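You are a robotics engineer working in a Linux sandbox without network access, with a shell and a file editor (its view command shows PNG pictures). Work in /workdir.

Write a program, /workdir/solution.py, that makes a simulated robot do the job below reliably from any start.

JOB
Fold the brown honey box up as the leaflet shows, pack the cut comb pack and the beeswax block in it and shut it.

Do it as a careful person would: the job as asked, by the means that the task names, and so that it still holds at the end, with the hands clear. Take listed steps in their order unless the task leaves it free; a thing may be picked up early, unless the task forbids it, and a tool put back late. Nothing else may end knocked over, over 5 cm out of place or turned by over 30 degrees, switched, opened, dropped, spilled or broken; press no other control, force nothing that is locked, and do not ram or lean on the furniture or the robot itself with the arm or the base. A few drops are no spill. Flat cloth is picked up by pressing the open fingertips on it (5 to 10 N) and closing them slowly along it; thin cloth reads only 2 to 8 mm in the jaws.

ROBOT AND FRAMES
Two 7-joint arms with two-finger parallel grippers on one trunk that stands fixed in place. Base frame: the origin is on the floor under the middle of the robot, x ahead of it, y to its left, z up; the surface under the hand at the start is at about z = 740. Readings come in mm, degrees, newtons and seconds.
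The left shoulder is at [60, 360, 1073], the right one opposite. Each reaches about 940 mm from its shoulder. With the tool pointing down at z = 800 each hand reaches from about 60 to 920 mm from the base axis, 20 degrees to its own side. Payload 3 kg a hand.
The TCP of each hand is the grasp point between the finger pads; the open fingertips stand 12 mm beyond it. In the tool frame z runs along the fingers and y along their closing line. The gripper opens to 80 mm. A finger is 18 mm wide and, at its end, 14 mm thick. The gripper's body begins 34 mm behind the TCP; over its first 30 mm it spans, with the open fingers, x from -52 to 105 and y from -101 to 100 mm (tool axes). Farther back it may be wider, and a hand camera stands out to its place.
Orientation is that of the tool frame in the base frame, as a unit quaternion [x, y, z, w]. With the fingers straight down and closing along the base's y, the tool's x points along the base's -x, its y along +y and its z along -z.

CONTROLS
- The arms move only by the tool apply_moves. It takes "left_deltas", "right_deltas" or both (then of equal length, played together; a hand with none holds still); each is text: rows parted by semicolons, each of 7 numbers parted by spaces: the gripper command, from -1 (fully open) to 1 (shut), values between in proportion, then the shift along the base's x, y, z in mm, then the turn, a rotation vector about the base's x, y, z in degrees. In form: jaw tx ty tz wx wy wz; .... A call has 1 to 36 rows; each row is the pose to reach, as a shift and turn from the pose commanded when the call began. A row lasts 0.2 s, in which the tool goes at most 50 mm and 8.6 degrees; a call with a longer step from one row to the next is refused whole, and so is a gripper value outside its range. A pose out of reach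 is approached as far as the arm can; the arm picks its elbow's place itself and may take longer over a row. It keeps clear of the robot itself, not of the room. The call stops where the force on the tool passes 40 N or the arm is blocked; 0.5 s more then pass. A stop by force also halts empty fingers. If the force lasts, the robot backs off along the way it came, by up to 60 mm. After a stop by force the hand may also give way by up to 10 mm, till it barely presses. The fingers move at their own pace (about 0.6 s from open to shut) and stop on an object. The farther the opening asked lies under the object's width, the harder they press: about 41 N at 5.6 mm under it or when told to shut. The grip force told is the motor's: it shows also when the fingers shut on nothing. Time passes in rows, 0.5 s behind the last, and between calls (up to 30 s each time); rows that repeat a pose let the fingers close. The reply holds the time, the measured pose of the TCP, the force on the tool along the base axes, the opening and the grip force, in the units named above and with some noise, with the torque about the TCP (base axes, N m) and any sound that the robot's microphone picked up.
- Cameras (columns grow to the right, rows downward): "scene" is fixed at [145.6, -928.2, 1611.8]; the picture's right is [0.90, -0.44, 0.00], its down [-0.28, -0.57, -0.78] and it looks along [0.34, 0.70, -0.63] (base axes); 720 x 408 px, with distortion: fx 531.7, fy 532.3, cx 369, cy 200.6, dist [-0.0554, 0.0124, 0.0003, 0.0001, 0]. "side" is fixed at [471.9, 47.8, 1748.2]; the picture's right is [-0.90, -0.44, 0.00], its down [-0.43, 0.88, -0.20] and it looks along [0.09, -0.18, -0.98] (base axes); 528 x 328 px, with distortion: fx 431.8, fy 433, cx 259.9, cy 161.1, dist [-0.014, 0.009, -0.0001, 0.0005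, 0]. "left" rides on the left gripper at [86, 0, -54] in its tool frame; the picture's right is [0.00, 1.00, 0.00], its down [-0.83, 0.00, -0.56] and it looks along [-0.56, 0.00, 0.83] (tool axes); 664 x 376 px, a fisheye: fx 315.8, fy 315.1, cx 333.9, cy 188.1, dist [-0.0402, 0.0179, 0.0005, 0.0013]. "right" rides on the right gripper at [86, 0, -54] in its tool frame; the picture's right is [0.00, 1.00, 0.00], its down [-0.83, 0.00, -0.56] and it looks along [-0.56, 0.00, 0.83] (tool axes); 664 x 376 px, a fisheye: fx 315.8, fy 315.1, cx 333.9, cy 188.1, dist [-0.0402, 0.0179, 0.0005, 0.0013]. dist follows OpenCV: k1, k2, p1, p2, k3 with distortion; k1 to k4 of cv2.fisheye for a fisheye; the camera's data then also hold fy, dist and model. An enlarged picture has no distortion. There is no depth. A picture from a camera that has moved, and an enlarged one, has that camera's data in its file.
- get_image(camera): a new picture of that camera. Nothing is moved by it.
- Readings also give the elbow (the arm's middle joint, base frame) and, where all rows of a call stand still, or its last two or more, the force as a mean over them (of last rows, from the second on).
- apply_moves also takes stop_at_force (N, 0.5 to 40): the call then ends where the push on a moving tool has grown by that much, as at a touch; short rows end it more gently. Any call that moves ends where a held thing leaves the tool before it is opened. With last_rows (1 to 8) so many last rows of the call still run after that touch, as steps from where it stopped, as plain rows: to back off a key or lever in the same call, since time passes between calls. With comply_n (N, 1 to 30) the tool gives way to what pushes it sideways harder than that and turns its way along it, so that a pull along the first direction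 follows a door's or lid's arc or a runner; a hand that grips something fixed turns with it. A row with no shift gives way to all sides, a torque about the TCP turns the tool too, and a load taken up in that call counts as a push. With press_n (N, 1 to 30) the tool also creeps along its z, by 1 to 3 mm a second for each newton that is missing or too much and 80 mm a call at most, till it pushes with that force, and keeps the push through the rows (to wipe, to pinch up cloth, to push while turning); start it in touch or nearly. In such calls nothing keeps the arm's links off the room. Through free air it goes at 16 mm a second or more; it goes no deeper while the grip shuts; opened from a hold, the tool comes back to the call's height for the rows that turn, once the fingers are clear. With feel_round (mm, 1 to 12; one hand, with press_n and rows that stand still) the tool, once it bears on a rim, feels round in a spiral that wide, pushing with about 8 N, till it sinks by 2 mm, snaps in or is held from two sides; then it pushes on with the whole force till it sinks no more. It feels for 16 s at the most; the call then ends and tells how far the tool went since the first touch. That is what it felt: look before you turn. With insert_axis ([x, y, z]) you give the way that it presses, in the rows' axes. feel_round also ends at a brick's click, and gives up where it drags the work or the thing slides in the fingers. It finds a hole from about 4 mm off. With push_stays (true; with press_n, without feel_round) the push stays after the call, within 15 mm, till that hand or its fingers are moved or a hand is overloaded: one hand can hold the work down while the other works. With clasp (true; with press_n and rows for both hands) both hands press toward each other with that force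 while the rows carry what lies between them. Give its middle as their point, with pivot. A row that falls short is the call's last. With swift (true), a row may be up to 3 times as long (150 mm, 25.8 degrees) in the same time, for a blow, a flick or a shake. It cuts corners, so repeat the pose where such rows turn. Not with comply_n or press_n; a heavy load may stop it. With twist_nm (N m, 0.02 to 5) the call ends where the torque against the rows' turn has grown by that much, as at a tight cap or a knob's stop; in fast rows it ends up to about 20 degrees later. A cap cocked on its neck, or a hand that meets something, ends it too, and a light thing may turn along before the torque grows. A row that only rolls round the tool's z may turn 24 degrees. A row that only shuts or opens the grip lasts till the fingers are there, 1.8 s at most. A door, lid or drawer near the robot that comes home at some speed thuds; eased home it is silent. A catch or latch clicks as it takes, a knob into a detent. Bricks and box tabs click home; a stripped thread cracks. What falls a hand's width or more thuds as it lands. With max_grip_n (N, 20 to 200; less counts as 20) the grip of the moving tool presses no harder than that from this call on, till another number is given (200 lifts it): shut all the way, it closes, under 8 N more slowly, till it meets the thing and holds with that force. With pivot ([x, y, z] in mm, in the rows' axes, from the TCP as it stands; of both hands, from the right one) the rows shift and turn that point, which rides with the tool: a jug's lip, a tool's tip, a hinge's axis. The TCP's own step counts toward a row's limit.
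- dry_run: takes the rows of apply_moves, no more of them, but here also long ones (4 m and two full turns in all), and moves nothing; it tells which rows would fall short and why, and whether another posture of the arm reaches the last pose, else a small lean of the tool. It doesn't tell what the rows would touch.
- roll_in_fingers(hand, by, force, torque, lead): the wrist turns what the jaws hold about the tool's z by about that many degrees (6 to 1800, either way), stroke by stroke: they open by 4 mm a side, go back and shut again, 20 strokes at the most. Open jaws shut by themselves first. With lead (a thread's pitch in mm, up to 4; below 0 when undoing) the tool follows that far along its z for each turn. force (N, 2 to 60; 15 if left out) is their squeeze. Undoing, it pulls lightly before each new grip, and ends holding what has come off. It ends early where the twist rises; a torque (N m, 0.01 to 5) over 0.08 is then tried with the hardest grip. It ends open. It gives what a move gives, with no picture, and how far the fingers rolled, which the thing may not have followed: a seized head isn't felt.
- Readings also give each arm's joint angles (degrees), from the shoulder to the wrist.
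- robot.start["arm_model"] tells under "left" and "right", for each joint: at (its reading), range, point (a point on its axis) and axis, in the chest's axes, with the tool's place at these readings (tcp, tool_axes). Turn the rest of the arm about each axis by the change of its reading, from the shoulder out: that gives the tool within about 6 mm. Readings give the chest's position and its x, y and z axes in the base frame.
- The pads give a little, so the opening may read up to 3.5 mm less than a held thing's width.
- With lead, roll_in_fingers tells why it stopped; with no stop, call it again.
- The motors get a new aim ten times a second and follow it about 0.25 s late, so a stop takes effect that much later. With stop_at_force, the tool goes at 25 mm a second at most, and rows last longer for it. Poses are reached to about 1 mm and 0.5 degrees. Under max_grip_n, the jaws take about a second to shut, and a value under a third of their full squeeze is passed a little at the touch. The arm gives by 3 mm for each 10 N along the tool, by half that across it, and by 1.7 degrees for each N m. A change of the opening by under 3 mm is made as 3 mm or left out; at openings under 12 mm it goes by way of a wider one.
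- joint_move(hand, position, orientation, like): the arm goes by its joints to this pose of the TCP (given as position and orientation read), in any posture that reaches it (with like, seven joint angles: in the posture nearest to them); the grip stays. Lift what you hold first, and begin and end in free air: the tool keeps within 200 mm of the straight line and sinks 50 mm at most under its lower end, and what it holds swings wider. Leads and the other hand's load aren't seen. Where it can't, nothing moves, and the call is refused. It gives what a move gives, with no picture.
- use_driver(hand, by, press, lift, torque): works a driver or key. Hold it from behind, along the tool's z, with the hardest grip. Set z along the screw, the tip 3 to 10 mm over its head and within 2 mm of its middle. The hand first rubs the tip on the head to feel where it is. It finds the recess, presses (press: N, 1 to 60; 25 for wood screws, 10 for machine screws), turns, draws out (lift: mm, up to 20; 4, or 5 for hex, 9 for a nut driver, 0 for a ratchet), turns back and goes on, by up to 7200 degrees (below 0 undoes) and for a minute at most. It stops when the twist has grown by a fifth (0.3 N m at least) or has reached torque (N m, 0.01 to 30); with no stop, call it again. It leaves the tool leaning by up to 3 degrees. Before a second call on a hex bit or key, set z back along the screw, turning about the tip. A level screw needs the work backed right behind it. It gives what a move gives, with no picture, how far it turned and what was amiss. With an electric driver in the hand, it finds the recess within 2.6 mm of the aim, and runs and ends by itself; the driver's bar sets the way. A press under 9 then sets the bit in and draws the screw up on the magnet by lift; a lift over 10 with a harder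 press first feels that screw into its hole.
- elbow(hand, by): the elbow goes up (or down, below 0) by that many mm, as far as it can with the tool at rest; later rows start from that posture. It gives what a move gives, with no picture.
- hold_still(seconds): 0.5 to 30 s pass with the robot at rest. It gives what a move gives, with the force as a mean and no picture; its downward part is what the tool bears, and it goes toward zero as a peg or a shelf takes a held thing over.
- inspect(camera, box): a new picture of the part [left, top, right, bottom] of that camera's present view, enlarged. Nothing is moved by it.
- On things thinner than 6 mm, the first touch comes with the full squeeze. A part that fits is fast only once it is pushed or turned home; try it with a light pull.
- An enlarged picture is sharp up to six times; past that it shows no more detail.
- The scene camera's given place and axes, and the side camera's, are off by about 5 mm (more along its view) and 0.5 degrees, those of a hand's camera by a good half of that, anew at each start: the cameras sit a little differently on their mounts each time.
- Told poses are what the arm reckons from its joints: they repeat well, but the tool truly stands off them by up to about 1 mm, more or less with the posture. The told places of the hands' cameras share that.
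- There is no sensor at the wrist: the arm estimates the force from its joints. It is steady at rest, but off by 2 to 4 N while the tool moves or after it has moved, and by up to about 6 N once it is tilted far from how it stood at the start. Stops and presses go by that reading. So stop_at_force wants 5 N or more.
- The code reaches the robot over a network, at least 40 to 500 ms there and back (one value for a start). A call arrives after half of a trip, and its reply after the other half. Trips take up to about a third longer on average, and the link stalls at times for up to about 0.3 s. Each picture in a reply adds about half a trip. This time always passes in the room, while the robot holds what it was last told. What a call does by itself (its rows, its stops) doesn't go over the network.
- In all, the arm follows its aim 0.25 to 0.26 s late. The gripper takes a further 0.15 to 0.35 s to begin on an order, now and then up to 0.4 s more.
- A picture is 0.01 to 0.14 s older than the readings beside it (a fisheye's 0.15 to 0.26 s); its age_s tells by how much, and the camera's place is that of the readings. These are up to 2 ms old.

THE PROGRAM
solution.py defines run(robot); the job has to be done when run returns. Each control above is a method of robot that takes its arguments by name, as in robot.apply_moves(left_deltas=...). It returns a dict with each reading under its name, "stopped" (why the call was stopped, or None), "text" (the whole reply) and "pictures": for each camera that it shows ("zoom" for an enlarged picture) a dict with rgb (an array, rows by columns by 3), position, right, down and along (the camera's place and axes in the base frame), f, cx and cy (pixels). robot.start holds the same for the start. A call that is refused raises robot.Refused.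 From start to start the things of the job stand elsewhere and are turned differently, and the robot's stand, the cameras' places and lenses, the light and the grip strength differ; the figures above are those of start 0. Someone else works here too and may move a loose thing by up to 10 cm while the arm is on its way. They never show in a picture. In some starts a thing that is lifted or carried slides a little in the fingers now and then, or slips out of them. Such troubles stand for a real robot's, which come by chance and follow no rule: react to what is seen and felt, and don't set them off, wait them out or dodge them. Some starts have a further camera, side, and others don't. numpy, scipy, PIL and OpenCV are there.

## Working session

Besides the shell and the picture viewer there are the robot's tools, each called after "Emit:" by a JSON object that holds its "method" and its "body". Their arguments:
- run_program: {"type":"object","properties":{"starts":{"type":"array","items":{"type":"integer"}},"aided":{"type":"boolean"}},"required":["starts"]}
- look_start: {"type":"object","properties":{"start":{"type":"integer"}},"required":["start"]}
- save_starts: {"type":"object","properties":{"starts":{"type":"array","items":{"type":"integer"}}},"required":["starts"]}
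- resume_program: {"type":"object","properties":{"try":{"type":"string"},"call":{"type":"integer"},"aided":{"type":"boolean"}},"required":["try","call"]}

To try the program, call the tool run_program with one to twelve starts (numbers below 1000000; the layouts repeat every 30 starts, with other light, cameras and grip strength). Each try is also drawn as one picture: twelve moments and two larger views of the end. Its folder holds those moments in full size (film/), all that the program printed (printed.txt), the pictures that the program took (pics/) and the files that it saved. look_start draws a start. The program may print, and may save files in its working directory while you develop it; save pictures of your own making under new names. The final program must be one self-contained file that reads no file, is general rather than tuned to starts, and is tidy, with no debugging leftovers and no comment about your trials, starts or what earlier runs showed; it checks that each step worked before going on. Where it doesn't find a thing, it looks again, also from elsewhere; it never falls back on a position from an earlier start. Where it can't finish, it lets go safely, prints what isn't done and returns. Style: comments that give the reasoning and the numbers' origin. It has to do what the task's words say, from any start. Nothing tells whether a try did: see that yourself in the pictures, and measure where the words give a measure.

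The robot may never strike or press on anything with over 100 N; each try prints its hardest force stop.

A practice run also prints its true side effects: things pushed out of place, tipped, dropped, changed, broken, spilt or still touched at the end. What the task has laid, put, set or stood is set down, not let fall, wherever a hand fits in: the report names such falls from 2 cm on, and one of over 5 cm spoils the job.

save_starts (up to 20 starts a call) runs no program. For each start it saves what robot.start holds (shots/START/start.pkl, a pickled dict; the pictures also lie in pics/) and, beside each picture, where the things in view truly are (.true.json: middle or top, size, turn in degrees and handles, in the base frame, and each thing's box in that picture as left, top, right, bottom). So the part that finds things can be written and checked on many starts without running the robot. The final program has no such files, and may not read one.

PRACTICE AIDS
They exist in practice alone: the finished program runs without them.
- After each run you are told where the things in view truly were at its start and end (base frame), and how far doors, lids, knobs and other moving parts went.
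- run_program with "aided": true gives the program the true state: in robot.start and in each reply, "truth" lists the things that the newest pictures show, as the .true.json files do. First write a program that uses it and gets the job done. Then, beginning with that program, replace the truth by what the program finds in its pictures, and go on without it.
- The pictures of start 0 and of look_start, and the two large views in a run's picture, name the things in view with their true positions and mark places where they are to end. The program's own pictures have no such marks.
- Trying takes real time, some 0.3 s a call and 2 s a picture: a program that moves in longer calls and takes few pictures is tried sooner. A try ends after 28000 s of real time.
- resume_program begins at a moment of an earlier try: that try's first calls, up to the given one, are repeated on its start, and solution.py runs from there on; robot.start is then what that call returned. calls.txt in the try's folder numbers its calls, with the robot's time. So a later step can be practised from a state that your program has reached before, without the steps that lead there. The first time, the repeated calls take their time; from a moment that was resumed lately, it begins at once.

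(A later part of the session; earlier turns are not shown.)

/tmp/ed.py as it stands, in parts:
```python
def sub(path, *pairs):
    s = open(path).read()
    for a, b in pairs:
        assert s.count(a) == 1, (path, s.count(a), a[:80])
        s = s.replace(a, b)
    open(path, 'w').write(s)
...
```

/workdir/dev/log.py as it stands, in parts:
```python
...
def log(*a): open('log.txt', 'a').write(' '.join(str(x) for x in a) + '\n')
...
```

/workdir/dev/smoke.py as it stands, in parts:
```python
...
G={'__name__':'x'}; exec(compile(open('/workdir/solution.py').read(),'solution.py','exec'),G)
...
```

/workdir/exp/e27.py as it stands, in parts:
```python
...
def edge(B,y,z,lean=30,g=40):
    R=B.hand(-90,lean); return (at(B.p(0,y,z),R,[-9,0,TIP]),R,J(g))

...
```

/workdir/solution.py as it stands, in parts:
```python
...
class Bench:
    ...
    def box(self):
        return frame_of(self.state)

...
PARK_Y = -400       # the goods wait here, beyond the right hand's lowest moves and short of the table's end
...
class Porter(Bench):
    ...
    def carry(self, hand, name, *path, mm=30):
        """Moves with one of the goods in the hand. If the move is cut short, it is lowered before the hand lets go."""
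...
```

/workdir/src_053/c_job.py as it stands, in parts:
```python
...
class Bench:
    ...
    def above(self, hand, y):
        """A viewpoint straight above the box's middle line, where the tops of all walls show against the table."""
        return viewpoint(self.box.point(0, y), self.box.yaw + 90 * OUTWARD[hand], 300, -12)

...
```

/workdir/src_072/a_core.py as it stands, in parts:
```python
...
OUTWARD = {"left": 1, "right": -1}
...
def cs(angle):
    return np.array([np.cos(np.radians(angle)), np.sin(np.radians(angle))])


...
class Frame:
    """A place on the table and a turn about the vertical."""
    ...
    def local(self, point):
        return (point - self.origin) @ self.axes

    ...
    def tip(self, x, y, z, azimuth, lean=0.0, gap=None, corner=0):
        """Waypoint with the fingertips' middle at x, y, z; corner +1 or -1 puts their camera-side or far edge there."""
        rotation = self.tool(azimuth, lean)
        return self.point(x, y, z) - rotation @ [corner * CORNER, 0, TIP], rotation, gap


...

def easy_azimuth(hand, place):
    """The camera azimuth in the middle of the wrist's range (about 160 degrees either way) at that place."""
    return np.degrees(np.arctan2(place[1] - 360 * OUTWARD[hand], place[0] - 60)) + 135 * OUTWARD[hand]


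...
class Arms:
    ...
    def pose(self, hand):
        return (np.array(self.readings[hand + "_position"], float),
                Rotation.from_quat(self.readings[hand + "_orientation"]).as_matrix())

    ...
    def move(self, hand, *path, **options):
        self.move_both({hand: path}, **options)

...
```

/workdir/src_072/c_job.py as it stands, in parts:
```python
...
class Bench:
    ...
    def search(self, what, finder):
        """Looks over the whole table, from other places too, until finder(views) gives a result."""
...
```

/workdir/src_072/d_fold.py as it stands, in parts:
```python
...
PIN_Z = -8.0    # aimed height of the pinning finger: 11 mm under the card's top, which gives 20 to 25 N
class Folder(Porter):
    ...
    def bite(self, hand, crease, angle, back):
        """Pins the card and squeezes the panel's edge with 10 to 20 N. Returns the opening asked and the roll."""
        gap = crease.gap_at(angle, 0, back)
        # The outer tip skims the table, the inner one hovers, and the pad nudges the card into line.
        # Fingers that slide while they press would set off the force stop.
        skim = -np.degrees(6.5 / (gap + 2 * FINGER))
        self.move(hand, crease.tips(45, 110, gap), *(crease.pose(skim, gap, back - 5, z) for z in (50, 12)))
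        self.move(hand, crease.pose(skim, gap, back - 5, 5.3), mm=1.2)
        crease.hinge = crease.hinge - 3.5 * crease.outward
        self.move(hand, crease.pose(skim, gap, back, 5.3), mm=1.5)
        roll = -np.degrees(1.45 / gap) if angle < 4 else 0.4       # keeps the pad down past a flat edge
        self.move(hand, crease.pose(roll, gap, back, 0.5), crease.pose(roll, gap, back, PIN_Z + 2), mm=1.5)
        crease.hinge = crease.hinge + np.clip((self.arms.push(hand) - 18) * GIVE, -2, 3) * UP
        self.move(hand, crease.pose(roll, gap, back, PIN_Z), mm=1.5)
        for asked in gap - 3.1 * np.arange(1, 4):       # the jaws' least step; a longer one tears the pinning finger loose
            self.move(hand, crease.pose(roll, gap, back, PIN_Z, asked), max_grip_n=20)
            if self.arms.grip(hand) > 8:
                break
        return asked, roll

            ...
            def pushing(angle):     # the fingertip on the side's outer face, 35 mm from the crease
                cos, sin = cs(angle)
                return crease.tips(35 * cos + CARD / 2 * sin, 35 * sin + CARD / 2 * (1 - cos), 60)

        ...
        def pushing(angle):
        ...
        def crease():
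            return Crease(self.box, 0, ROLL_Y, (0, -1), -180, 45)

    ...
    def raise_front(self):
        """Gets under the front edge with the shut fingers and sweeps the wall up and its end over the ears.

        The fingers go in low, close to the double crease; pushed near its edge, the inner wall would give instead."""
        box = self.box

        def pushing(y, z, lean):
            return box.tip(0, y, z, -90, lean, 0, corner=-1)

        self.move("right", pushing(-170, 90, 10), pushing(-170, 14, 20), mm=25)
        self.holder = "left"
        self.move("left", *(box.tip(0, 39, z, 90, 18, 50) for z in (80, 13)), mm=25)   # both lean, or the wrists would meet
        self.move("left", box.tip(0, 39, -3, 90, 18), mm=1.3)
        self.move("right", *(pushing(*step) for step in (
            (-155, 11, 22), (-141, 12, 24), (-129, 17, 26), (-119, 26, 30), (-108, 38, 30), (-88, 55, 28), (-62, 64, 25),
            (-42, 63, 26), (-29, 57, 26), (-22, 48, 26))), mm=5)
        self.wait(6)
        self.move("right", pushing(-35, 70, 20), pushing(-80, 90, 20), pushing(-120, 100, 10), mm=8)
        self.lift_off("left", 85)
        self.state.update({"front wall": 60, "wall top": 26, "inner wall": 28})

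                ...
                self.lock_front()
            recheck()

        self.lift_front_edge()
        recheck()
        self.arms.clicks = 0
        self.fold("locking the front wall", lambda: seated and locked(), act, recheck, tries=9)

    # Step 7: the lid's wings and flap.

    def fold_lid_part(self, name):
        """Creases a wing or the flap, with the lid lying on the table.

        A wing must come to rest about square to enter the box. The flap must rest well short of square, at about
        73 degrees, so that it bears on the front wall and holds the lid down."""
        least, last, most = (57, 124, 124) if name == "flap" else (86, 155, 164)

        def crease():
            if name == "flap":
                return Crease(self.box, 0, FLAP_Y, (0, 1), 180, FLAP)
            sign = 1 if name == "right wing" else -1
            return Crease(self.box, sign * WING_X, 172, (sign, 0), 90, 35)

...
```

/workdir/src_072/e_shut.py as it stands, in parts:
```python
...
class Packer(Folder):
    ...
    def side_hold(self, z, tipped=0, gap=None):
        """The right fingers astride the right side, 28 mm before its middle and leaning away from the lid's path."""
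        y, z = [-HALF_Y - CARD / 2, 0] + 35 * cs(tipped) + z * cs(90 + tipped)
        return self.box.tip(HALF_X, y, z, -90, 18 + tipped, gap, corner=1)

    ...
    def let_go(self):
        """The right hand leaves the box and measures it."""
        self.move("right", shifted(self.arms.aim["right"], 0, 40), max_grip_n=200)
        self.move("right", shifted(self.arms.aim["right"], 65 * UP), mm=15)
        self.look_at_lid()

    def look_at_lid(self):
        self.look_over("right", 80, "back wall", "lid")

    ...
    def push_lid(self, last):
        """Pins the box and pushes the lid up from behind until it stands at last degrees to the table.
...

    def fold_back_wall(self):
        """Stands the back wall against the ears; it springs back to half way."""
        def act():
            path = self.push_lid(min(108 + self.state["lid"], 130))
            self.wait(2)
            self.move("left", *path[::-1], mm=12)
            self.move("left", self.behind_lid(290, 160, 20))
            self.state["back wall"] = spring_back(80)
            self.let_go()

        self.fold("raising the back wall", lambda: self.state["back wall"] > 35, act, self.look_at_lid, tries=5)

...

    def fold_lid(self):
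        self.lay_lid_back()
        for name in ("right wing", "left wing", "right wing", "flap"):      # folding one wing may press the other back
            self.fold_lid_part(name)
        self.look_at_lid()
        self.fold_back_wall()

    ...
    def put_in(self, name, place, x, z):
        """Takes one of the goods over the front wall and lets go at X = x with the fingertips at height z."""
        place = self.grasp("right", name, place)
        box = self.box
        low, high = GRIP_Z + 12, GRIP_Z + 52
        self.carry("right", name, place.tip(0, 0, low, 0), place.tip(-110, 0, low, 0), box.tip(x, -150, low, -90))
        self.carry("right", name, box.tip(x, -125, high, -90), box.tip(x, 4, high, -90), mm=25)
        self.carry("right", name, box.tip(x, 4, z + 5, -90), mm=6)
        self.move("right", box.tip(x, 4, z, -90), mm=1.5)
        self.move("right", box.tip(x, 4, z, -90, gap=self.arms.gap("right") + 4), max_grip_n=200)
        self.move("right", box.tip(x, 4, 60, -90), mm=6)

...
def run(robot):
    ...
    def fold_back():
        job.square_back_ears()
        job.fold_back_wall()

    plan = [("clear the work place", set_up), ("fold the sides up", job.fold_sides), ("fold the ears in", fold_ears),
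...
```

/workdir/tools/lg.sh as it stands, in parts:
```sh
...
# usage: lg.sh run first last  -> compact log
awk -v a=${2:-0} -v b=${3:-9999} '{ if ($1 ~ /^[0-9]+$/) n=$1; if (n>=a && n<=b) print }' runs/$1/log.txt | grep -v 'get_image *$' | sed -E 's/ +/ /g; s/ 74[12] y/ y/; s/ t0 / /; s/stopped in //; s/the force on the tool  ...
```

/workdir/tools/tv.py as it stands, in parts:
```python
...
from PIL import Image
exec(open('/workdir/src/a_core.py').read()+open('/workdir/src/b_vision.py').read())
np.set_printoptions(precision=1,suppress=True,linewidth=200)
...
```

```bash
cd /workdir && cat > tools/bitestat3.py <<'EOF'
import sys,re,glob
import numpy as np
rows={}
P=re.compile(r't(\d+) [LR]\((\S+) (\S+) (\S+)\)\((\S+) (\S+) (\S+)\) g(\S+) f(\S+) F\((\S+) (\S+) (\S+)\)')
for run in sys.argv[1:]:
  for d in sorted(glob.glob(f'runs/{run}_start*')):
    L=open(d+'/log.txt').read().split('\n'); cur={}
    for i,l in enumerate(L):
        if ' SEE ' not in l and ' bite:' not in l:
            for k,v in re.findall(r' (\w+)=(-?\d+)(?= |$)',l): cur[k]=int(v)
        if ' bite:' in l and ' bite:' not in L[i+1]:
            j=i
            while ' bite:' in L[j-1]: j-=1
            V=[np.array(list(map(float,P.search(x).groups()))) for x in L[j:i+1]]
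            v=V[0]; left=' L(' in l
            yaw=float(re.search(r' y(\S+) t',l)[1])
            along_y=abs(v[1]-v[4])<20
            k=('lf' if along_y else 'rlw' if v[1]>0 else 'llw') if left else ('iw' if along_y else 'rs' if v[1]>0 else 'ls')
            a=cur.get(k,0)
            r=re.search(r' '+k+r'=(-?\d+)',L[i+1])
            res='stop%d'%min(i-j,5) if 'STOP' in l else 'stopS' if 'STOP' in L[i+1] and '40 N' in L[i+1] else 'ok' if r and int(r[1])>a+12 else 'miss'
            def Fo(v): return {'rlw':v[9],'rs':v[9],'llw':-v[9],'ls':-v[9],'lf':v[10],'iw':-v[10]}[k]
            g=lambda n,f: f(V[n]) if len(V)>n+('STOP' in l) else np.nan
            rows.setdefault((k,'flat' if a<5 else 'up','sq' if abs(yaw)<20 else 'any',res),[]).append([g(2,Fo),g(3,Fo),g(4,Fo),g(4,lambda v:v[11]),g(5,lambda v:v[7]-V[4][7]),V[-1][8] if 'STOP' not in l else np.nan])
print('                       n  Fo2  Fo3  Fo4  Fz4  dg5  f')
import warnings; warnings.simplefilter('ignore')
for key in sorted(rows):
    print('%-4s%-5s%-4s%-6s%3d'%(*key,len(rows[key])),' '.join('%4.1f'%x for x in np.nanmean(rows[key],0)), ' Fo3 sd %.1f'%np.nanstd(rows[key],0)[1])
EOF
python3 tools/bitestat3.py 073 061 057
```

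```text
                       n  Fo2  Fo3  Fo4  Fz4  dg5  f
iw  flat sq  ok     35  3.3  4.2  4.6 24.3 -0.2 11.2  Fo3 sd 1.5
iw  up   sq  ok      4  3.8  4.2  5.2 22.8 -0.4 10.3  Fo3 sd 1.5
lf  flat sq  ok     33  4.0  5.1  5.2 24.8 -0.2 11.6  Fo3 sd 1.8
lf  up   sq  ok     33  4.1  5.2  5.5 23.1 -0.4 11.8  Fo3 sd 1.8
llw flat sq  ok     33  4.5  7.4  7.2 25.7 -0.2 11.6  Fo3 sd 1.5
llw up   sq  ok     33  4.2  7.6  8.1 23.6 -0.3 11.4  Fo3 sd 2.0
ls  flat any miss    4  3.5  1.0  0.5 22.5 -0.4  9.3  Fo3 sd 0.7
ls  flat any ok      8  2.5  1.4  1.0 22.8 -0.4 11.3  Fo3 sd 3.1
ls  flat sq  miss    1  5.0  7.0  7.0 25.0 -0.3  8.7  Fo3 sd 0.0
ls  flat sq  ok     27  3.5  6.3  6.6 24.3 -0.2 11.3  Fo3 sd 1.3
ls  up   any ok     10  3.2  1.5  1.9 21.8 -0.8 10.3  Fo3 sd 2.2
ls  up   any stop5   3  2.7 -2.0 -2.3 21.0 -2.9  nan  Fo3 sd 0.8
ls  up   sq  miss    1  2.0  4.0  5.0 23.0 -0.3  8.9  Fo3 sd 0.0
ls  up   sq  ok     27  3.9  6.1  7.1 22.4 -0.3 11.5  Fo3 sd 1.6
ls  up   sq  stopS   1  5.0  5.0  6.0 22.0 -0.3  9.3  Fo3 sd 0.0
rlw flat sq  miss   39  2.8 -3.4 -4.3 23.7 -0.7  9.8  Fo3 sd 1.9
rlw flat sq  ok     25  3.0 -3.3 -4.0 23.1 -0.8 10.7  Fo3 sd 2.1
rlw flat sq  stop5   1  3.0 -3.0 -5.0 24.0  nan  nan  Fo3 sd 0.0
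rlw flat sq  stopS   3  3.3 -3.3 -4.7 24.7 -0.8  8.9  Fo3 sd 1.2
rlw up   sq  ok     41  2.8 -2.3 -3.1 22.7 -1.0 11.0  Fo3 sd 1.4
rlw up   sq  stopS   1  5.0 -1.0 -2.0 24.0 -0.7 10.0  Fo3 sd 0.0
rs  flat any miss    3  4.3  5.3  6.3 24.3 -0.3  9.1  Fo3 sd 1.7
rs  flat any ok     27  3.3  5.4  5.9 23.7 -0.3 11.1  Fo3 sd 2.5
rs  flat sq  miss    7  2.3 -4.7 -5.6 23.0 -0.8  7.9  Fo3 sd 1.3
rs  flat sq  ok      7  3.0 -3.4 -4.7 23.4 -0.8 10.2  Fo3 sd 2.1
rs  flat sq  stopS   2  2.0 -5.5 -5.5 23.0 -0.4  8.6  Fo3 sd 0.5
rs  up   any ok     24  3.5  5.1  6.2 21.8 -0.3 11.9  Fo3 sd 2.4
rs  up   any stopS   3  4.7  6.3  7.3 22.7 -0.3 10.6  Fo3 sd 0.5
rs  up   sq  ok      8  2.9 -2.8 -3.1 21.5 -1.1  9.7  Fo3 sd 1.1
```

```bash
cd /workdir && for s in 72 73 74 75 76 77 78 79 80 81 82 83; do echo -n "$s: "; grep "raise_front:107[23]" runs/073_start$s/log.txt | sed -E 's/ +/ /g; s/ 74[12] y/ y/; s/\([-0-9. ]*\) g0.0 f[0-9.]*//; s/raise_front:107//; s/right hand out.*/OUT/; s/^ ?[0-9]+ [0-9.]+ //' | cut -c1-130 | tail -n +2 | tr '\n' '|' | sed -E 's/\|([23]) box [-0-9]+ [-0-9]+ y[-0-9.]+/ |/g'; echo; done; grep -c "lock_front:.*f[0-9]" runs/073_start*/log.txt | tr '\n' ' ' | sed 's/runs.073_start//g; s/.log.txt//g'
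```

```text
72: 
73: 
74: 
75: 
76: 
77: 
78: 
79: 
80: 
81: 
82: 
83: 
72:29 73:29 74:29 75:27 76:29 77:25 78:30 79:28 80:29 81:30 82:26 83:27 
```

```bash
cd /workdir && for s in 72 73 74 75 76 77 78 79 80 81 82 83; do echo -n "$s: "; grep "raise_front:1072" runs/073_start$s/log.txt | sed -E 's/ +/ /g; s/ 74[12] y/ y/; s/\([-0-9. ]*\) g0.0 f[0-9.]*//; s/raise_front:1072//; s/\[.*right hand out.*/OUT/; s/^ ?[0-9]+ [0-9.]+ //; s/ t0//; s/ [lr]fe=[0-9]+//g' | cut -c1-100 | tr '\n' '|' | sed -E 's/\| ?box [-0-9]+ [-0-9]+ y[-0-9.]+/ |/g'; echo; done; grep -n "raise_front" runs/073_start72/log.txt | head -12 | sed -E 's/ +/ /g' | cut -c1-150; grep -A12 "raise_front:1072.*meet" runs/073_start72/log.txt | grep -v "rest:\|view:" | sed -E 's/ +/ /g' | cut -c1-170 | tail -n +2
```

```text
72:  box 451 -41 y-1.4 LF19 R(0.8 -34.3 52.0) F(-2 -12 21) OUT|
73:  box 467 -41 y-1.1 LF21 R(-0.3 -35.3 56.4) F(2 -1 4) iw=31 wt=46 fw=91 OUT|
74:  box 492 -41 y0.7 LF23 R(0.1 -128.6 98.4) F(-1 3 -0) lbe=79 fw=55 wt=32 iw=24 |
75:  box 491 -42 y0.7 LF20 R(-0.8 -128.0 98.3) F(-1 0 0) fw=55 wt=32 iw=27 |
76:  box 520 -40 y-0.4 LF20 R(-2.4 -128.8 98.3) F(1 0 -0) ls=82 fw=56 wt=32 iw=27 |
77:  box 463 -35 y-1.1 LF21 R(-0.5 -34.1 57.0) F(1 -0 2) fw=89 wt=42 OUT|
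78:  box 472 -46 y0.4 LF17 R(-1.9 -128.2 98.6) F(1 -1 -1) rs=84 fw=53 wt=28 iw=29 |
79:  box 473 -42 y0.7 LF21 R(0.1 -127.3 98.5) F(1 1 1) rbe=77 fw=55 wt=31 |
80:  box 474 -47 y0.4 LF18 R(-1.2 -127.4 98.9) F(-1 0 1) fw=53 wt=30 iw=27 |
81:  box 447 -41 y-1.4 LF18 R(1.1 -35.1 52.2) F(-3 -14 21) OUT|
82:  box 492 -41 y0.4 LF18 R(-1.5 -130.0 98.2) F(-1 0 2) lbe=81 fw=55 wt=32 |
83:  box 493 -40 y1.1 LF19 R(-0.9 -128.8 98.7) F(0 1 0) iw=28 wt=31 fw=55 |
322:292 740.5 raise_front:1064 box 450 -42 742 y-1.4 t0 R(1.7 -177.3 10.5)(1.7 -177.3 10.5) g0.0 f32.3 F(-2 -1 3) 
323:293 745.9 raise_front:1066 box 450 -42 742 y-1.4 t0 L(-25.0 39.4 13.5)(25.0 39.5 13.7) g50.0 f0.1 F(2 0 0) 
324:294 749.5 raise_front:1067 box 451 -42 741 y-1.1 t0 L(-24.1 39.8 5.4)(25.9 39.9 6.0) g50.0 f0.5 F(-1 2 21) lbe=79 ls=82 rbe=79 
325:295 757.6 raise_front:1068 box 451 -42 741 y-1.4 t0 LF18 R(0.4 -39.1 56.0)(0.4 -39.1 56.0) g0.0 f31.9 F(-0 -9 7) ls=83 bw=1 lfe=149 rfe=132 rs=80 
326:296 759.6 raise_front:1068 box 451 -42 741 y-1.4 t0 LF18 R(0.5 -33.8 52.2)(0.5 -33.8 52.2) g0.0 f31.9 F(-4 -14 23) ls=82 lfe=148 rbe=78 rfe=135 rs
327:297 766.5 raise_front:1071 box 451 -41 741 y-1.4 t0 LF19 RF21 hold_still rfe=137 wt=56 iw=28 
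328:298 767.7 raise_front:1072 box 451 -41 741 y-1.4 t0 LF19 R(0.8 -34.3 52.0)(0.8 -34.3 52.0) g0.0 f32.0 F(-2 -12 21) [ 24 33 19 132 36 5 -87] [ 45 2
299 772.0 draw_out:635 box 451 -41 741 y-1.4 t0 LF19 R(-1.1 -64.0 113.5)(-1.1 -64.0 113.5) g0.0 f32.2 F(1 1 -1) lfe=88 rfe=83 fw=55 wt=31 
300 773.4 draw_out:637 box 451 -41 741 y-1.4 t0 LF18 R(-1.5 -63.8 193.1)(-1.5 -63.8 193.1) g0.0 f32.0 F(0 -0 -0) rbe=79 
302 781.1 draw_out:635 box 451 -40 741 y-1.4 t0 L(-36.7 59.2 71.6)(38.0 59.7 72.2) g74.7 f0.1 F(0 0 -1) lbe=75 bw=0 rbe=74 
303 782.5 draw_out:637 box 451 -40 741 y-1.4 t0 L(-36.7 59.4 151.5)(38.0 59.9 152.1) g74.7 f0.1 F(2 -0 -1) 
 SEE 451.5 -39.1 y-1.3 err(0.5 0.9 0.1) fw=72/55 wt=0/31 iw=21/28 rs=82/81 rfe=79/83 rbe=76/74 ls=83/82 lfe=83/88 lbe=76/75 ag 0.88 0.89 True
```

```bash
cd /workdir && python3 - <<'EOF'
exec(open('tools/ed.py').read())
sub('src/d_fold.py',
('''        self.move(hand, crease.pose(roll, gap, back, 0.5), crease.pose(roll, gap, back, PIN_Z + 2), mm=1.5)
''','''        landing = crease.pose(roll, gap, back, 0.5)
        # An arm that presses down creeps about 1 mm away from its shoulder, which must not take the pad off the edge.
        creep = crease.outward[:2] @ cs(bearing(hand, crease.hinge))
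        crease.hinge = crease.hinge - max(0.7 + creep, 0) * crease.outward
        self.move(hand, landing, crease.pose(roll, gap, back, PIN_Z + 2), mm=1.5)
'''),
('pushing(-35, 70, 20), pushing(-80, 90, 20)','pushing(-35, 70, 28), pushing(-80, 90, 22)'),
("    # Step 7: the lid's wings and flap.\n\n    def fold_lid_part", "    # Step 7: the lid's wings and flap.\n\n    def fold_lid_part"))
sub('src/a_core.py',
('''def easy_azimuth(hand, place):
    """The camera azimuth in the middle of the wrist's range (about 160 degrees either way) at that place."""
    return np.degrees(np.arctan2(place[1] - 360 * OUTWARD[hand], place[0] - 60)) + 135 * OUTWARD[hand]
''','''def bearing(hand, place):
    """The direction from the hand's shoulder to a place, seen from above."""
    return np.degrees(np.arctan2(place[1] - 360 * OUTWARD[hand], place[0] - 60))


def easy_azimuth(hand, place):
    """The camera azimuth in the middle of the wrist's range (about 160 degrees either way) at that place."""
    return bearing(hand, place) + 135 * OUTWARD[hand]
'''))
sub('src/e_shut.py',
('''        self.carry("right", name, place.tip(0, 0, low, 0), place.tip(-110, 0, low, 0), box.tip(x, -150, low, -90))
''','''        # It leaves the parking row square. After a slip it may lie anywhere, and close to the box it has to rise first.
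        row_end = Frame(place.origin[0], max(place.origin[1], PARK_Y + 110), place.yaw)
        height = low if box.local(place.origin)[1] < -115 else high
        self.carry("right", name, place.tip(0, 0, height, 0), row_end.tip(0, 0, height, 0), box.tip(x, -150, height, -90))
'''),
('-90, 18 + tipped, gap','-90, 20 + tipped, gap'),
('''    def fold_back_wall(self):
        """Stands the back wall against the ears; it springs back to half way."""
        def act():
            path = self.push_lid(min(108 + self.state["lid"], 130))
''','''    def fold_back_wall(self, last):
        """Stands the back wall against the ears; it springs back to half way.
        The lid is pushed to last degrees, as its own crease gives by 10 to 15 degrees meanwhile."""
        def act():
            path = self.push_lid(min(last + self.state["lid"], 130))
'''),
('''        self.look_at_lid()
        self.fold_back_wall()
''','''        self.look_at_lid()
        self.fold_back_wall(108)
'''),
('        job.fold_back_wall()\n','        job.fold_back_wall(102)     # the flat flap lengthens the lid; any farther, and the wrists would meet\n'))
# move fold_lid_part next to the rest of step 7
s=open('src/d_fold.py').read(); i=s.index("\n    # Step 7: the lid's wings and flap."); part=s[i:]; open('src/d_fold.py','w').write(s[:i])
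body=part[part.index('    def fold_lid_part'):]
sub('src/e_shut.py', ('    def fold_lid(self):\n', body+'\n    def fold_lid(self):\n'))
EOF
tail -5 src/d_fold.py; ./mkd && python3 -c "import ast;ast.parse(open('solution.py').read())"; ls dev; timeout 500 python3 dev/smoke.py 2>&1 | tail -5
```

```text
        self.lift_front_edge()
        recheck()
        self.arms.clicks = 0
        self.fold("locking the front wall", lambda: seated and locked(), act, recheck, tries=9)
g1.py
log.py
mock.py
smoke.py
squaring the back ears: the fingers have slipped off the front wall
squaring the back ears: the fingers have slipped off the front wall
squaring the back ears: the fingers have slipped off the front wall
Stopped: no success with squaring the back ears. Not done: raise the back wall, fold the wings and the flap, pack the goods, shut the lid.
time 841.1000000000004 calls 440
```

```bash
cd /workdir && cat dev/smoke.py | cut -c1-200
```

```text
import sys,os,runpy,numpy as np
sys.path.insert(0,'/workdir/dev'); from mock import Robot
os.makedirs('/tmp/mock',exist_ok=True); os.chdir('/tmp/mock'); open('log.txt','w')
G={'__name__':'x'}; exec(compile(open('/workdir/solution.py').read(),'solution.py','exec'),G)
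Frame,Arms,Bench=G['Frame'],G['Arms'],G['Bench']
r=Robot(int(sys.argv[1]) if len(sys.argv)>1 else 5); T={t['name']:t for t in r.truth}
W={'comb pack':Frame(*T['cut comb pack']['centre'][:2],T['cut comb pack']['yaw']),'wax block':Frame(*T['beeswax block']['centre'][:2],T['beeswax block']['yaw'])}
held={}; am=r.apply_moves; job=[]
def apply_moves(**k):
    o=am(**k); o['text']='heard: click, click'
    for h in('left','right'):
        p=np.array(o[h+'_position']); g=o[h+'_finger_gap']; o[h+'_finger_force']=5
        if h in held:
            W[held[h]]=Frame(*p[:2],-90)
            if g>40: del held[h]
        for n,F in W.items():
            if g<1 and np.linalg.norm(F.origin[:2]-p[:2])<5 and p[2]<775 and 'max_grip_n' in k: held[h]=n
        if h in held: o[h+'_finger_gap']=G['GOODS'][held[h]][1]
        elif g<1: o[h+'_finger_gap']=3 if k.get('max_grip_n')==20 else 0
    return o
r.apply_moves=apply_moves; r.joint_move=lambda **k: r.hold_still(seconds=1)
G['find_block']=lambda n,v,floor=0:W[n]
b=T['brown honey box']; G['find_blank']=lambda v:dict(x=b['centre'][0],y=b['centre'][1],yaw=b['yaw'])
G['fit_box']=lambda v,s,sp,m=None:(s,m,1.0); G['climb']=lambda v,l,g,p,s,m:s
G['run'](r); print('time',r.st['time_s'],'calls',len(open('log.txt').readlines()))
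```

```bash
cd /workdir && python3 - <<'EOF'
s=open('dev/smoke.py').read()
s=s.replace("G['run'](r);","""_hf=G['Packer'].hold_front
def hf(s):
    try: _hf(s)
    except G['Trouble']: pass
G['Packer'].hold_front=hf
G['run'](r);""")
open('dev/smoke.py','w').write(s)
EOF
timeout 500 python3 dev/smoke.py 2>&1 | tail -5
```

```text
Stopped: no success with pushing the comb pack aside. Not done: pack the goods, shut the lid.
time 1169.0999999999997 calls 617
```

Emit:
{"method": "run_program", "body": {"starts": [74,82,84,85,86,87,88,89,90,91,92,93], "aided": true}}

```text
start 74: the program ran to its end; ended at 1495 s after 602 calls; force stops 0; side effects: none; picture: runs/074_start74/film.png
truly, at the start (base frame, mm): brown honey box middle [489.0, 65.0, 741.0], turned -116.0 degrees; cut comb pack middle [482.0, 302.0, 750.0], turned -37.0 degrees; brown honey box inside top [490.0, 65.0, 743.0], turned -116.0 degrees; beeswax block middle [602.0, -247.0, 748.0], turned -179.0 degrees; brown honey box left side middle [531.0, 154.0, 741.0], turned to 0.0 degrees (shut 90.0, open 0.0); brown honey box left front ear middle [454.0, 191.0, 741.0], turned to -0.0 degrees (shut 90.0, open 0.0); brown honey box left back ear middle [606.0, 118.0, 741.0], turned to 0.0 degrees (shut 90.0, open 0.0); brown honey box front wall middle [414.0, 101.0, 741.0], turned to -0.0 degrees (shut 90.0, open 0.0); brown honey box wall top middle [391.0, 112.0, 741.0], turned to -0.0 degrees (shut 90.0, open 0.0); brown honey box inner wall middle [369.0, 123.0, 741.0], turned to 0.0 degrees (shut 90.0, open 0.0); brown honey box right lid wing middle [598.0, -85.0, 741.0], turned to 0.0 degrees (shut 90.0, open 0.0); brown honey box back wall middle [564.0, 29.0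, 741.0], turned to -0.0 degrees (shut 90.0, open 0.0); brown honey box left lid wing middle [675.0, 73.0, 741.0], turned to 0.0 degrees (shut 90.0, open 0.0); brown honey box right back ear middle [521.0, -59.0, 741.0], turned to 0.0 degrees (shut 90.0, open 0.0); brown honey box lid middle [634.0, -5.0, 741.0], turned to -0.0 degrees (shut 90.0, open 0.0); brown honey box lid flap middle [700.0, -36.0, 741.0], turned to 0.0 degrees (shut 90.0, open 0.0)
truly, at the end (base frame, mm): brown honey box middle [481.0, -58.0, 741.0], turned -1.0 degrees; cut comb pack middle [444.0, -55.0, 753.0], turned -91.0 degrees; brown honey box inside top [481.0, -56.0, 743.0], turned -1.0 degrees; beeswax block middle [502.0, -53.0, 751.0], turned -91.0 degrees; brown honey box wall top middle [480.0, -116.0, 785.0], turned to 85.3 degrees (shut 90.0, open 0.0); brown honey box left front ear middle [431.0, -116.0, 763.0], turned to 89.5 degrees (shut 90.0, open 0.0); brown honey box front wall middle [480.0, -120.0, 763.0], turned to 89.3 degrees (shut 90.0, open 0.0); brown honey box inner wall middle [480.0, -113.0, 764.0], turned to 93.7 degrees (shut 90.0, open 0.0); brown honey box lid flap middle [480.0, -108.0, 767.0], turned to 86.4 degrees (shut 90.0, open 0.0); brown honey box right front ear middle [530.0, -117.0, 763.0], turned to 89.5 degrees (shut 90.0, open 0.0); brown honey box lid middle [481.0, -51.0, 784.0], turned to 93.1 degrees (shut 90.0, open 0.0); brown honey box left side middle [404.0, -57.0, 763.0], turned to 89.5 degrees (shut 90.0, open 0.0)
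truly, parts that move: brown honey box left side turns from 90 (shut) to 0 (open) degrees: 0 at the start, 0 to 149.2 on the way, 89.5 at the end; brown honey box left front ear turns from 90 (shut) to 0 (open) degrees: -0 at the start, -29.9 to 149.7 on the way, 89.5 at the end; brown honey box left back ear turns from 90 (shut) to 0 (open) degrees: 0 at the start, -30.5 to 155.5 on the way, 89.3 at the end; brown honey box front wall turns from 90 (shut) to 0 (open) degrees: -0 at the start, -0.1 to 96 on the way, 89.3 at the end; brown honey box wall top turns from 90 (shut) to 0 (open) degrees: -0 at the start, -0.5 to 87.2 on the way, 85.3 at the end; brown honey box inner wall turns from 90 (shut) to 0 (open) degrees: 0 at the start, -0.2 to 119 on the way, 93.7 at the end; brown honey box right lid wing turns from 90 (shut) to 0 (open) degrees: 0 at the start, 0 to 159.6 on the way, 88.3 at the end; brown honey box back wall turns from 90 (shut) to 0 (open) degrees: -0 at the start, -0.3 to 90.6 on the way, 87.1 at the end
The box is folded, packed and shut.

start 82: the program ran to its end; ended at 1634 s after 685 calls; force stops 0; side effects: none; picture: runs/074_start82/film.png
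truly, at the start (base frame, mm): brown honey box middle [468.0, 86.0, 741.0], turned -79.0 degrees; cut comb pack middle [522.0, 446.0, 750.0], turned 14.0 degrees; brown honey box inside top [470.0, 86.0, 743.0], turned -79.0 degrees; beeswax block middle [469.0, -136.0, 748.0], turned -147.0 degrees; brown honey box right back ear middle [569.0, 6.0, 741.0], turned to 0.0 degrees (shut 90.0, open 0.0); brown honey box left side middle [449.0, 182.0, 741.0], turned to 0.0 degrees (shut 90.0, open 0.0); brown honey box right side middle [488.0, -11.0, 741.0], turned to 0.0 degrees (shut 90.0, open 0.0); brown honey box right lid wing middle [646.0, 32.0, 741.0], turned to 0.0 degrees (shut 90.0, open 0.0); brown honey box left back ear middle [530.0, 198.0, 741.0], turned to 0.0 degrees (shut 90.0, open 0.0); brown honey box left front ear middle [366.0, 165.0, 741.0], turned to -0.0 degrees (shut 90.0, open 0.0); brown honey box left lid wing middle [612.0, 204.0, 741.0], turned to 0.0 degrees (shut 90.0, open 0.0); brown honey box right front ear middle [404.0, -27.0, 741.0], turned to -0.0 degrees (shut 90.0, open 0.0); brown honey box back wall middle [550.0, 102.0, 741.0], turned to -0.0 degrees (shut 90.0, open 0.0); brown honey box lid middle [627.0, 117.0, 741.0], turned to -0.0 degrees (shut 90.0, open 0.0); brown honey box front wall middle [387.0, 69.0, 741.0], turned to -0.0 degrees (shut 90.0, open 0.0); brown honey box lid flap middle [699.0, 132.0, 741.0], turned to 0.0 degrees (shut 90.0, open 0.0)
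truly, at the end (base frame, mm): brown honey box middle [491.0, -52.0, 741.0], turned 4.0 degrees; cut comb pack middle [453.0, -52.0, 753.0], turned 94.0 degrees; brown honey box inside top [491.0, -51.0, 743.0], turned 4.0 degrees; beeswax block middle [512.0, -46.0, 751.0], turned -86.0 degrees; brown honey box wall top middle [495.0, -111.0, 785.0], turned to 87.0 degrees (shut 90.0, open 0.0); brown honey box left front ear middle [445.0, -114.0, 763.0], turned to 89.5 degrees (shut 90.0, open 0.0); brown honey box front wall middle [495.0, -114.0, 763.0], turned to 89.3 degrees (shut 90.0, open 0.0); brown honey box inner wall middle [494.0, -107.0, 764.0], turned to 92.0 degrees (shut 90.0, open 0.0); brown honey box lid flap middle [494.0, -103.0, 765.0], turned to 85.5 degrees (shut 90.0, open 0.0); brown honey box right front ear middle [544.0, -108.0, 763.0], turned to 89.5 degrees (shut 90.0, open 0.0)
truly, parts that move: brown honey box right back ear turns from 90 (shut) to 0 (open) degrees: 0 at the start, -25.7 to 149.5 on the way, 89.3 at the end; brown honey box left side turns from 90 (shut) to 0 (open) degrees: 0 at the start, 0 to 148.5 on the way, 89.7 at the end; brown honey box right side turns from 90 (shut) to 0 (open) degrees: 0 at the start, 0 to 147.4 on the way, 89.6 at the end; brown honey box right lid wing turns from 90 (shut) to 0 (open) degrees: 0 at the start, 0 to 158 on the way, 89.9 at the end; brown honey box left back ear turns from 90 (shut) to 0 (open) degrees: 0 at the start, -28.1 to 158.7 on the way, 89.3 at the end; brown honey box left front ear turns from 90 (shut) to 0 (open) degrees: -0 at the start, -27.8 to 150.3 on the way, 89.5 at the end; brown honey box left lid wing turns from 90 (shut) to 0 (open) degrees: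 0 at the start, 0 to 159.8 on the way, 93.4 at the end; brown honey box right front ear turns from 90 (shut) to 0 (open) degrees: -0 at the start, -25.3 to 141.7 on the way, 89.5 at the end
setting the comb pack aside: stopped in row 7 (right hand): the held thing left the tool; the commanded pose is now the measured one
The box is folded, packed and shut.

start 84: the program ran to its end; ended at 1721 s after 703 calls; force stops 2, the hardest at 40 N; side effects: none; picture: runs/074_start84/film.png
truly, at the start (base frame, mm): brown honey box middle [473.0, 143.0, 741.0], turned 107.0 degrees; cut comb pack middle [476.0, 308.0, 750.0], turned 28.0 degrees; brown honey box inside top [471.0, 143.0, 743.0], turned 107.0 degrees; beeswax block middle [470.0, -103.0, 748.0], turned 88.0 degrees; brown honey box right front ear middle [526.0, 262.0, 741.0], turned to -0.0 degrees (shut 90.0, open 0.0); brown honey box right side middle [444.0, 237.0, 741.0], turned to 0.0 degrees (shut 90.0, open 0.0); brown honey box left side middle [502.0, 49.0, 741.0], turned to -0.0 degrees (shut 90.0, open 0.0); brown honey box left back ear middle [423.0, 25.0, 741.0], turned to 0.0 degrees (shut 90.0, open 0.0); brown honey box left front ear middle [583.0, 75.0, 741.0], turned to -0.0 degrees (shut 90.0, open 0.0); brown honey box right back ear middle [365.0, 212.0, 741.0], turned to 0.0 degrees (shut 90.0, open 0.0); brown honey box left lid wing middle [342.0, 11.0, 741.0], turned to 0.0 degrees (shut 90.0, open 0.0); brown honey box front wall middle [552.0, 168.0, 741.0], turned to -0.0 degrees (shut 90.0, open 0.0); brown honey box wall top middle [576.0, 175.0, 741.0], turned to -0.0 degrees (shut 90.0, open 0.0); brown honey box inner wall middle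 [600.0, 182.0, 741.0], turned to 0.0 degrees (shut 90.0, open 0.0); brown honey box right lid wing middle [290.0, 179.0, 741.0], turned to 0.0 degrees (shut 90.0, open 0.0); brown honey box back wall middle [393.0, 119.0, 741.0], turned to -0.0 degrees (shut 90.0, open 0.0)
truly, at the end (base frame, mm): brown honey box middle [466.0, -65.0, 741.0], turned 4.0 degrees; cut comb pack middle [429.0, -65.0, 753.0], turned 94.0 degrees; brown honey box inside top [466.0, -63.0, 743.0], turned 4.0 degrees; beeswax block middle [486.0, -59.0, 751.0], turned 94.0 degrees; brown honey box wall top middle [470.0, -123.0, 785.0], turned to 86.6 degrees (shut 90.0, open 0.0); brown honey box left front ear middle [421.0, -127.0, 763.0], turned to 89.5 degrees (shut 90.0, open 0.0); brown honey box front wall middle [471.0, -126.0, 763.0], turned to 89.3 degrees (shut 90.0, open 0.0); brown honey box inner wall middle [470.0, -119.0, 764.0], turned to 92.4 degrees (shut 90.0, open 0.0); brown honey box lid flap middle [470.0, -115.0, 764.0], turned to 85.1 degrees (shut 90.0, open 0.0); brown honey box right front ear middle [520.0, -119.0, 763.0], turned to 89.5 degrees (shut 90.0, open 0.0); brown honey box left side middle [389.0, -70.0, 763.0], turned to 89.6 degrees (shut 90.0, open 0.0); brown honey box left lid wing middle [395.0, -65.0, 767.0], turned to 96.3 degrees (shut 90.0, open 0.0); brown honey box lid middle [465.0, -58.0, 783.0], turned to 94.4 degrees (shut 90.0, open 0.0)
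truly, parts that move: brown honey box right front ear turns from 90 (shut) to 0 (open) degrees: -0 at the start, -25.8 to 142.9 on the way, 89.5 at the end; brown honey box right side turns from 90 (shut) to 0 (open) degrees: 0 at the start, 0 to 147.6 on the way, 89.7 at the end; brown honey box left side turns from 90 (shut) to 0 (open) degrees: -0 at the start, -0 to 149.1 on the way, 89.6 at the end; brown honey box left back ear turns from 90 (shut) to 0 (open) degrees: 0 at the start, -30.2 to 155.3 on the way, 89.3 at the end; brown honey box left front ear turns from 90 (shut) to 0 (open) degrees: -0 at the start, -29.6 to 149.3 on the way, 89.5 at the end; brown honey box right back ear turns from 90 (shut) to 0 (open) degrees: 0 at the start, -26.3 to 152.4 on the way, 89.6 at the end; brown honey box left lid wing turns from 90 (shut) to 0 (open) degrees: 0 at the start, 0 to 164.6 on the way, 96.3 at the end; brown honey box front wall turns from 90 (shut) to 0 (open) degrees: -0 at the start, -0.1 to 95.4 on the way, 89.3 at the end
lifting the right side: stopped in row 10 (right hand): the force on the tool passed its limit at 40 N (the readings are from after the stop); the commanded pose is now the measured one
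lifting the right side: stopped in row 3 (right hand): the force on the tool passed its limit at 40 N (the readings are from after the stop); the commanded pose is now the measured one
The box is folded, packed and shut.

start 85: the program ran to its end; ended at 1356 s after 595 calls; force stops 0; side effects: none; picture: runs/074_start85/film.png
truly, at the start (base frame, mm): brown honey box middle [587.0, -10.0, 741.0], turned -165.0 degrees; cut comb pack middle [478.0, 308.0, 750.0], turned 175.0 degrees; brown honey box inside top [587.0, -12.0, 743.0], turned -165.0 degrees; beeswax block middle [414.0, -60.0, 748.0], turned -66.0 degrees; brown honey box right lid wing middle [546.0, -191.0, 741.0], turned to 0.0 degrees (shut 90.0, open 0.0); brown honey box lid middle [630.0, -165.0, 741.0], turned to -0.0 degrees (shut 90.0, open 0.0); brown honey box lid flap middle [649.0, -236.0, 741.0], turned to 0.0 degrees (shut 90.0, open 0.0); brown honey box right back ear middle [515.0, -116.0, 741.0], turned to 0.0 degrees (shut 90.0, open 0.0); brown honey box back wall middle [609.0, -90.0, 741.0], turned to -0.0 degrees (shut 90.0, open 0.0); brown honey box left lid wing middle [715.0, -145.0, 741.0], turned to 0.0 degrees (shut 90.0, open 0.0); brown honey box left back ear middle [703.0, -63.0, 741.0], turned to 0.0 degrees (shut 90.0, open 0.0); brown honey box right side middle [492.0, -36.0, 741.0], turned to 0.0 degrees (shut 90.0, open 0.0); brown honey box left side middle [681.0, 16.0, 741.0], turned to 0.0 degrees (shut 90.0, open 0.0); brown honey box right front ear middle [470.0, 46.0, 741.0], turned to -0.0 degrees (shut 90.0, open 0.0); brown honey box front wall middle [565.0, 70.0, 741.0], turned to -0.0 degrees (shut 90.0, open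 0.0); brown honey box inner wall middle [551.0, 118.0, 741.0], turned to 0.0 degrees (shut 90.0, open 0.0)
truly, at the end (base frame, mm): brown honey box middle [506.0, -62.0, 741.0], turned 2.0 degrees; cut comb pack middle [469.0, -60.0, 753.0], turned 92.0 degrees; brown honey box inside top [506.0, -61.0, 743.0], turned 2.0 degrees; beeswax block middle [526.0, -56.0, 751.0], turned -89.0 degrees; brown honey box wall top middle [507.0, -121.0, 785.0], turned to 85.7 degrees (shut 90.0, open 0.0); brown honey box left front ear middle [458.0, -122.0, 763.0], turned to 89.5 degrees (shut 90.0, open 0.0); brown honey box front wall middle [507.0, -124.0, 763.0], turned to 89.3 degrees (shut 90.0, open 0.0); brown honey box inner wall middle [507.0, -117.0, 764.0], turned to 93.3 degrees (shut 90.0, open 0.0); brown honey box lid flap middle [507.0, -113.0, 769.0], turned to 87.0 degrees (shut 90.0, open 0.0); brown honey box right front ear middle [557.0, -119.0, 763.0], turned to 89.5 degrees (shut 90.0, open 0.0); brown honey box left side middle [429.0, -64.0, 763.0], turned to 89.5 degrees (shut 90.0, open 0.0); brown honey box left lid wing middle [435.0, -60.0, 769.0], turned to 94.1 degrees (shut 90.0, open 0.0)
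truly, parts that move: brown honey box right lid wing turns from 90 (shut) to 0 (open) degrees: 0 at the start, 0 to 161.6 on the way, 89 at the end; brown honey box lid turns from 90 (shut) to 0 (open) degrees: -0 at the start, -2.1 to 92.3 on the way, 92.3 at the end; brown honey box lid flap turns from 90 (shut) to 0 (open) degrees: 0 at the start, 0 to 129.3 on the way, 87 at the end; brown honey box right back ear turns from 90 (shut) to 0 (open) degrees: 0 at the start, -26.4 to 151.5 on the way, 89.3 at the end; brown honey box back wall turns from 90 (shut) to 0 (open) degrees: -0 at the start, -0.4 to 90.7 on the way, 87 at the end; brown honey box left lid wing turns from 90 (shut) to 0 (open) degrees: 0 at the start, 0 to 161.8 on the way, 94.1 at the end; brown honey box left back ear turns from 90 (shut) to 0 (open) degrees: 0 at the start, -28.2 to 157.7 on the way, 89.3 at the end; brown honey box right side turns from 90 (shut) to 0 (open) degrees: 0 at the start, 0 to 147.6 on the way, 89.6 at the end
The box is folded, packed and shut.

start 86: the program ran to its end; ended at 1538 s after 665 calls; force stops 0; side effects: none; picture: runs/074_start86/film.png
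truly, at the start (base frame, mm): brown honey box middle [417.0, 133.0, 741.0], turned -59.0 degrees; cut comb pack middle [407.0, 322.0, 750.0], turned -63.0 degrees; brown honey box inside top [419.0, 134.0, 743.0], turned -59.0 degrees; beeswax block middle [304.0, -71.0, 748.0], turned 151.0 degrees; brown honey box right front ear middle [395.0, 5.0, 741.0], turned to -0.0 degrees (shut 90.0, open 0.0); brown honey box right side middle [468.0, 49.0, 741.0], turned to 0.0 degrees (shut 90.0, open 0.0); brown honey box wall top middle [325.0, 76.0, 741.0], turned to -0.0 degrees (shut 90.0, open 0.0); brown honey box front wall middle [346.0, 89.0, 741.0], turned to -0.0 degrees (shut 90.0, open 0.0); brown honey box inner wall middle [304.0, 64.0, 741.0], turned to 0.0 degrees (shut 90.0, open 0.0); brown honey box left lid wing middle [512.0, 293.0, 741.0], turned to 0.0 degrees (shut 90.0, open 0.0); brown honey box right back ear middle [539.0, 92.0, 741.0], turned to 0.0 degrees (shut 90.0, open 0.0); brown honey box left back ear middle [437.0, 259.0, 741.0], turned to 0.0 degrees (shut 90.0, open 0.0); brown honey box back wall middle [488.0, 176.0, 741.0], turned to -0.0 degrees (shut 90.0, open 0.0); brown honey box left front ear middle [293.0, 172.0, 741.0], turned to -0.0 degrees (shut 90.0, open 0.0); brown honey box left side middle [366.0, 217.0, 741.0], turned to 0.0 degrees (shut 90.0, open 0.0); brown honey box lid middle [555.0, 217.0, 741.0], turned to -0.0 degrees (shut 90.0, open 0.0)
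truly, at the end (base frame, mm): brown honey box middle [468.0, -56.0, 741.0], turned 4.0 degrees; cut comb pack middle [430.0, -55.0, 753.0], turned -85.0 degrees; brown honey box inside top [468.0, -54.0, 743.0], turned 4.0 degrees; beeswax block middle [489.0, -48.0, 751.0], turned 94.0 degrees; brown honey box wall top middle [472.0, -114.0, 785.0], turned to 85.4 degrees (shut 90.0, open 0.0); brown honey box left front ear middle [423.0, -118.0, 763.0], turned to 89.5 degrees (shut 90.0, open 0.0); brown honey box front wall middle [473.0, -118.0, 763.0], turned to 89.3 degrees (shut 90.0, open 0.0); brown honey box inner wall middle [472.0, -111.0, 764.0], turned to 93.6 degrees (shut 90.0, open 0.0); brown honey box lid flap middle [472.0, -106.0, 765.0], turned to 85.6 degrees (shut 90.0, open 0.0); brown honey box right front ear middle [522.0, -111.0, 763.0], turned to 89.5 degrees (shut 90.0, open 0.0); brown honey box left side middle [392.0, -61.0, 763.0], turned to 89.5 degrees (shut 90.0, open 0.0); brown honey box left lid wing middle [397.0, -56.0, 768.0], turned to 94.5 degrees (shut 90.0, open 0.0)
truly, parts that move: brown honey box right front ear turns from 90 (shut) to 0 (open) degrees: -0 at the start, -27.9 to 143.2 on the way, 89.5 at the end; brown honey box right side turns from 90 (shut) to 0 (open) degrees: 0 at the start, 0 to 148.6 on the way, 89.7 at the end; brown honey box wall top turns from 90 (shut) to 0 (open) degrees: -0 at the start, -0.5 to 87.2 on the way, 85.4 at the end; brown honey box front wall turns from 90 (shut) to 0 (open) degrees: -0 at the start, -0 to 95.7 on the way, 89.3 at the end; brown honey box inner wall turns from 90 (shut) to 0 (open) degrees: 0 at the start, -0.3 to 121.4 on the way, 93.6 at the end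; brown honey box left lid wing turns from 90 (shut) to 0 (open) degrees: 0 at the start, 0 to 161.6 on the way, 94.5 at the end; brown honey box right back ear turns from 90 (shut) to 0 (open) degrees: 0 at the start, -28.5 to 152.7 on the way, 89.3 at the end; brown honey box left back ear turns from 90 (shut) to 0 (open) degrees: 0 at the start, -29 to 145.9 on the way, 89.3 at the end
setting the wax block aside: stopped in row 5 (right hand): the held thing left the tool; the commanded pose is now the measured one
setting the wax block aside: stopped in row 8 (right hand): the held thing left the tool; the commanded pose is now the measured one
The box is folded, packed and shut.

start 87: the program ran to its end; ended at 1604 s after 653 calls; force stops 1, the hardest at 40 N; side effects: none; picture: runs/074_start87/film.png
truly, at the start (base frame, mm): brown honey box middle [550.0, -29.0, 741.0], turned -54.0 degrees; cut comb pack middle [578.0, 223.0, 750.0], turned -73.0 degrees; brown honey box inside top [552.0, -28.0, 743.0], turned -54.0 degrees; beeswax block middle [454.0, -324.0, 748.0], turned 49.0 degrees; brown honey box left lid wing middle [632.0, 138.0, 741.0], turned to 0.0 degrees (shut 90.0, open 0.0); brown honey box right front ear middle [539.0, -158.0, 741.0], turned to -0.0 degrees (shut 90.0, open 0.0); brown honey box left back ear middle [560.0, 99.0, 741.0], turned to 0.0 degrees (shut 90.0, open 0.0); brown honey box lid middle [681.0, 66.0, 741.0], turned to -0.0 degrees (shut 90.0, open 0.0); brown honey box lid flap middle [740.0, 109.0, 741.0], turned to 0.0 degrees (shut 90.0, open 0.0); brown honey box back wall middle [618.0, 20.0, 741.0], turned to -0.0 degrees (shut 90.0, open 0.0); brown honey box right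 side middle [608.0, -108.0, 741.0], turned to 0.0 degrees (shut 90.0, open 0.0); brown honey box left side middle [493.0, 51.0, 741.0], turned to 0.0 degrees (shut 90.0, open 0.0); brown honey box inner wall middle [443.0, -107.0, 741.0], turned to 0.0 degrees (shut 90.0, open 0.0); brown honey box wall top middle [463.0, -92.0, 741.0], turned to -0.0 degrees (shut 90.0, open 0.0); brown honey box front wall middle [483.0, -78.0, 741.0], turned to -0.0 degrees (shut 90.0, open 0.0); brown honey box right lid wing middle [734.0, -4.0, 741.0], turned to 0.0 degrees (shut 90.0, open 0.0)
truly, at the end (base frame, mm): brown honey box middle [492.0, -51.0, 741.0], turned 0.0 degrees; cut comb pack middle [455.0, -43.0, 753.0], turned -90.0 degrees; brown honey box inside top [492.0, -49.0, 743.0], turned 0.0 degrees; beeswax block middle [513.0, -45.0, 751.0], turned 91.0 degrees; brown honey box wall top middle [491.0, -109.0, 785.0], turned to 85.6 degrees (shut 90.0, open 0.0); brown honey box left front ear middle [442.0, -109.0, 763.0], turned to 89.5 degrees (shut 90.0, open 0.0); brown honey box front wall middle [491.0, -112.0, 763.0], turned to 89.3 degrees (shut 90.0, open 0.0); brown honey box inner wall middle [491.0, -105.0, 764.0], turned to 93.5 degrees (shut 90.0, open 0.0); brown honey box lid flap middle [492.0, -101.0, 767.0], turned to 86.4 degrees (shut 90.0, open 0.0); brown honey box right front ear middle [541.0, -109.0, 763.0], turned to 89.5 degrees (shut 90.0, open 0.0)
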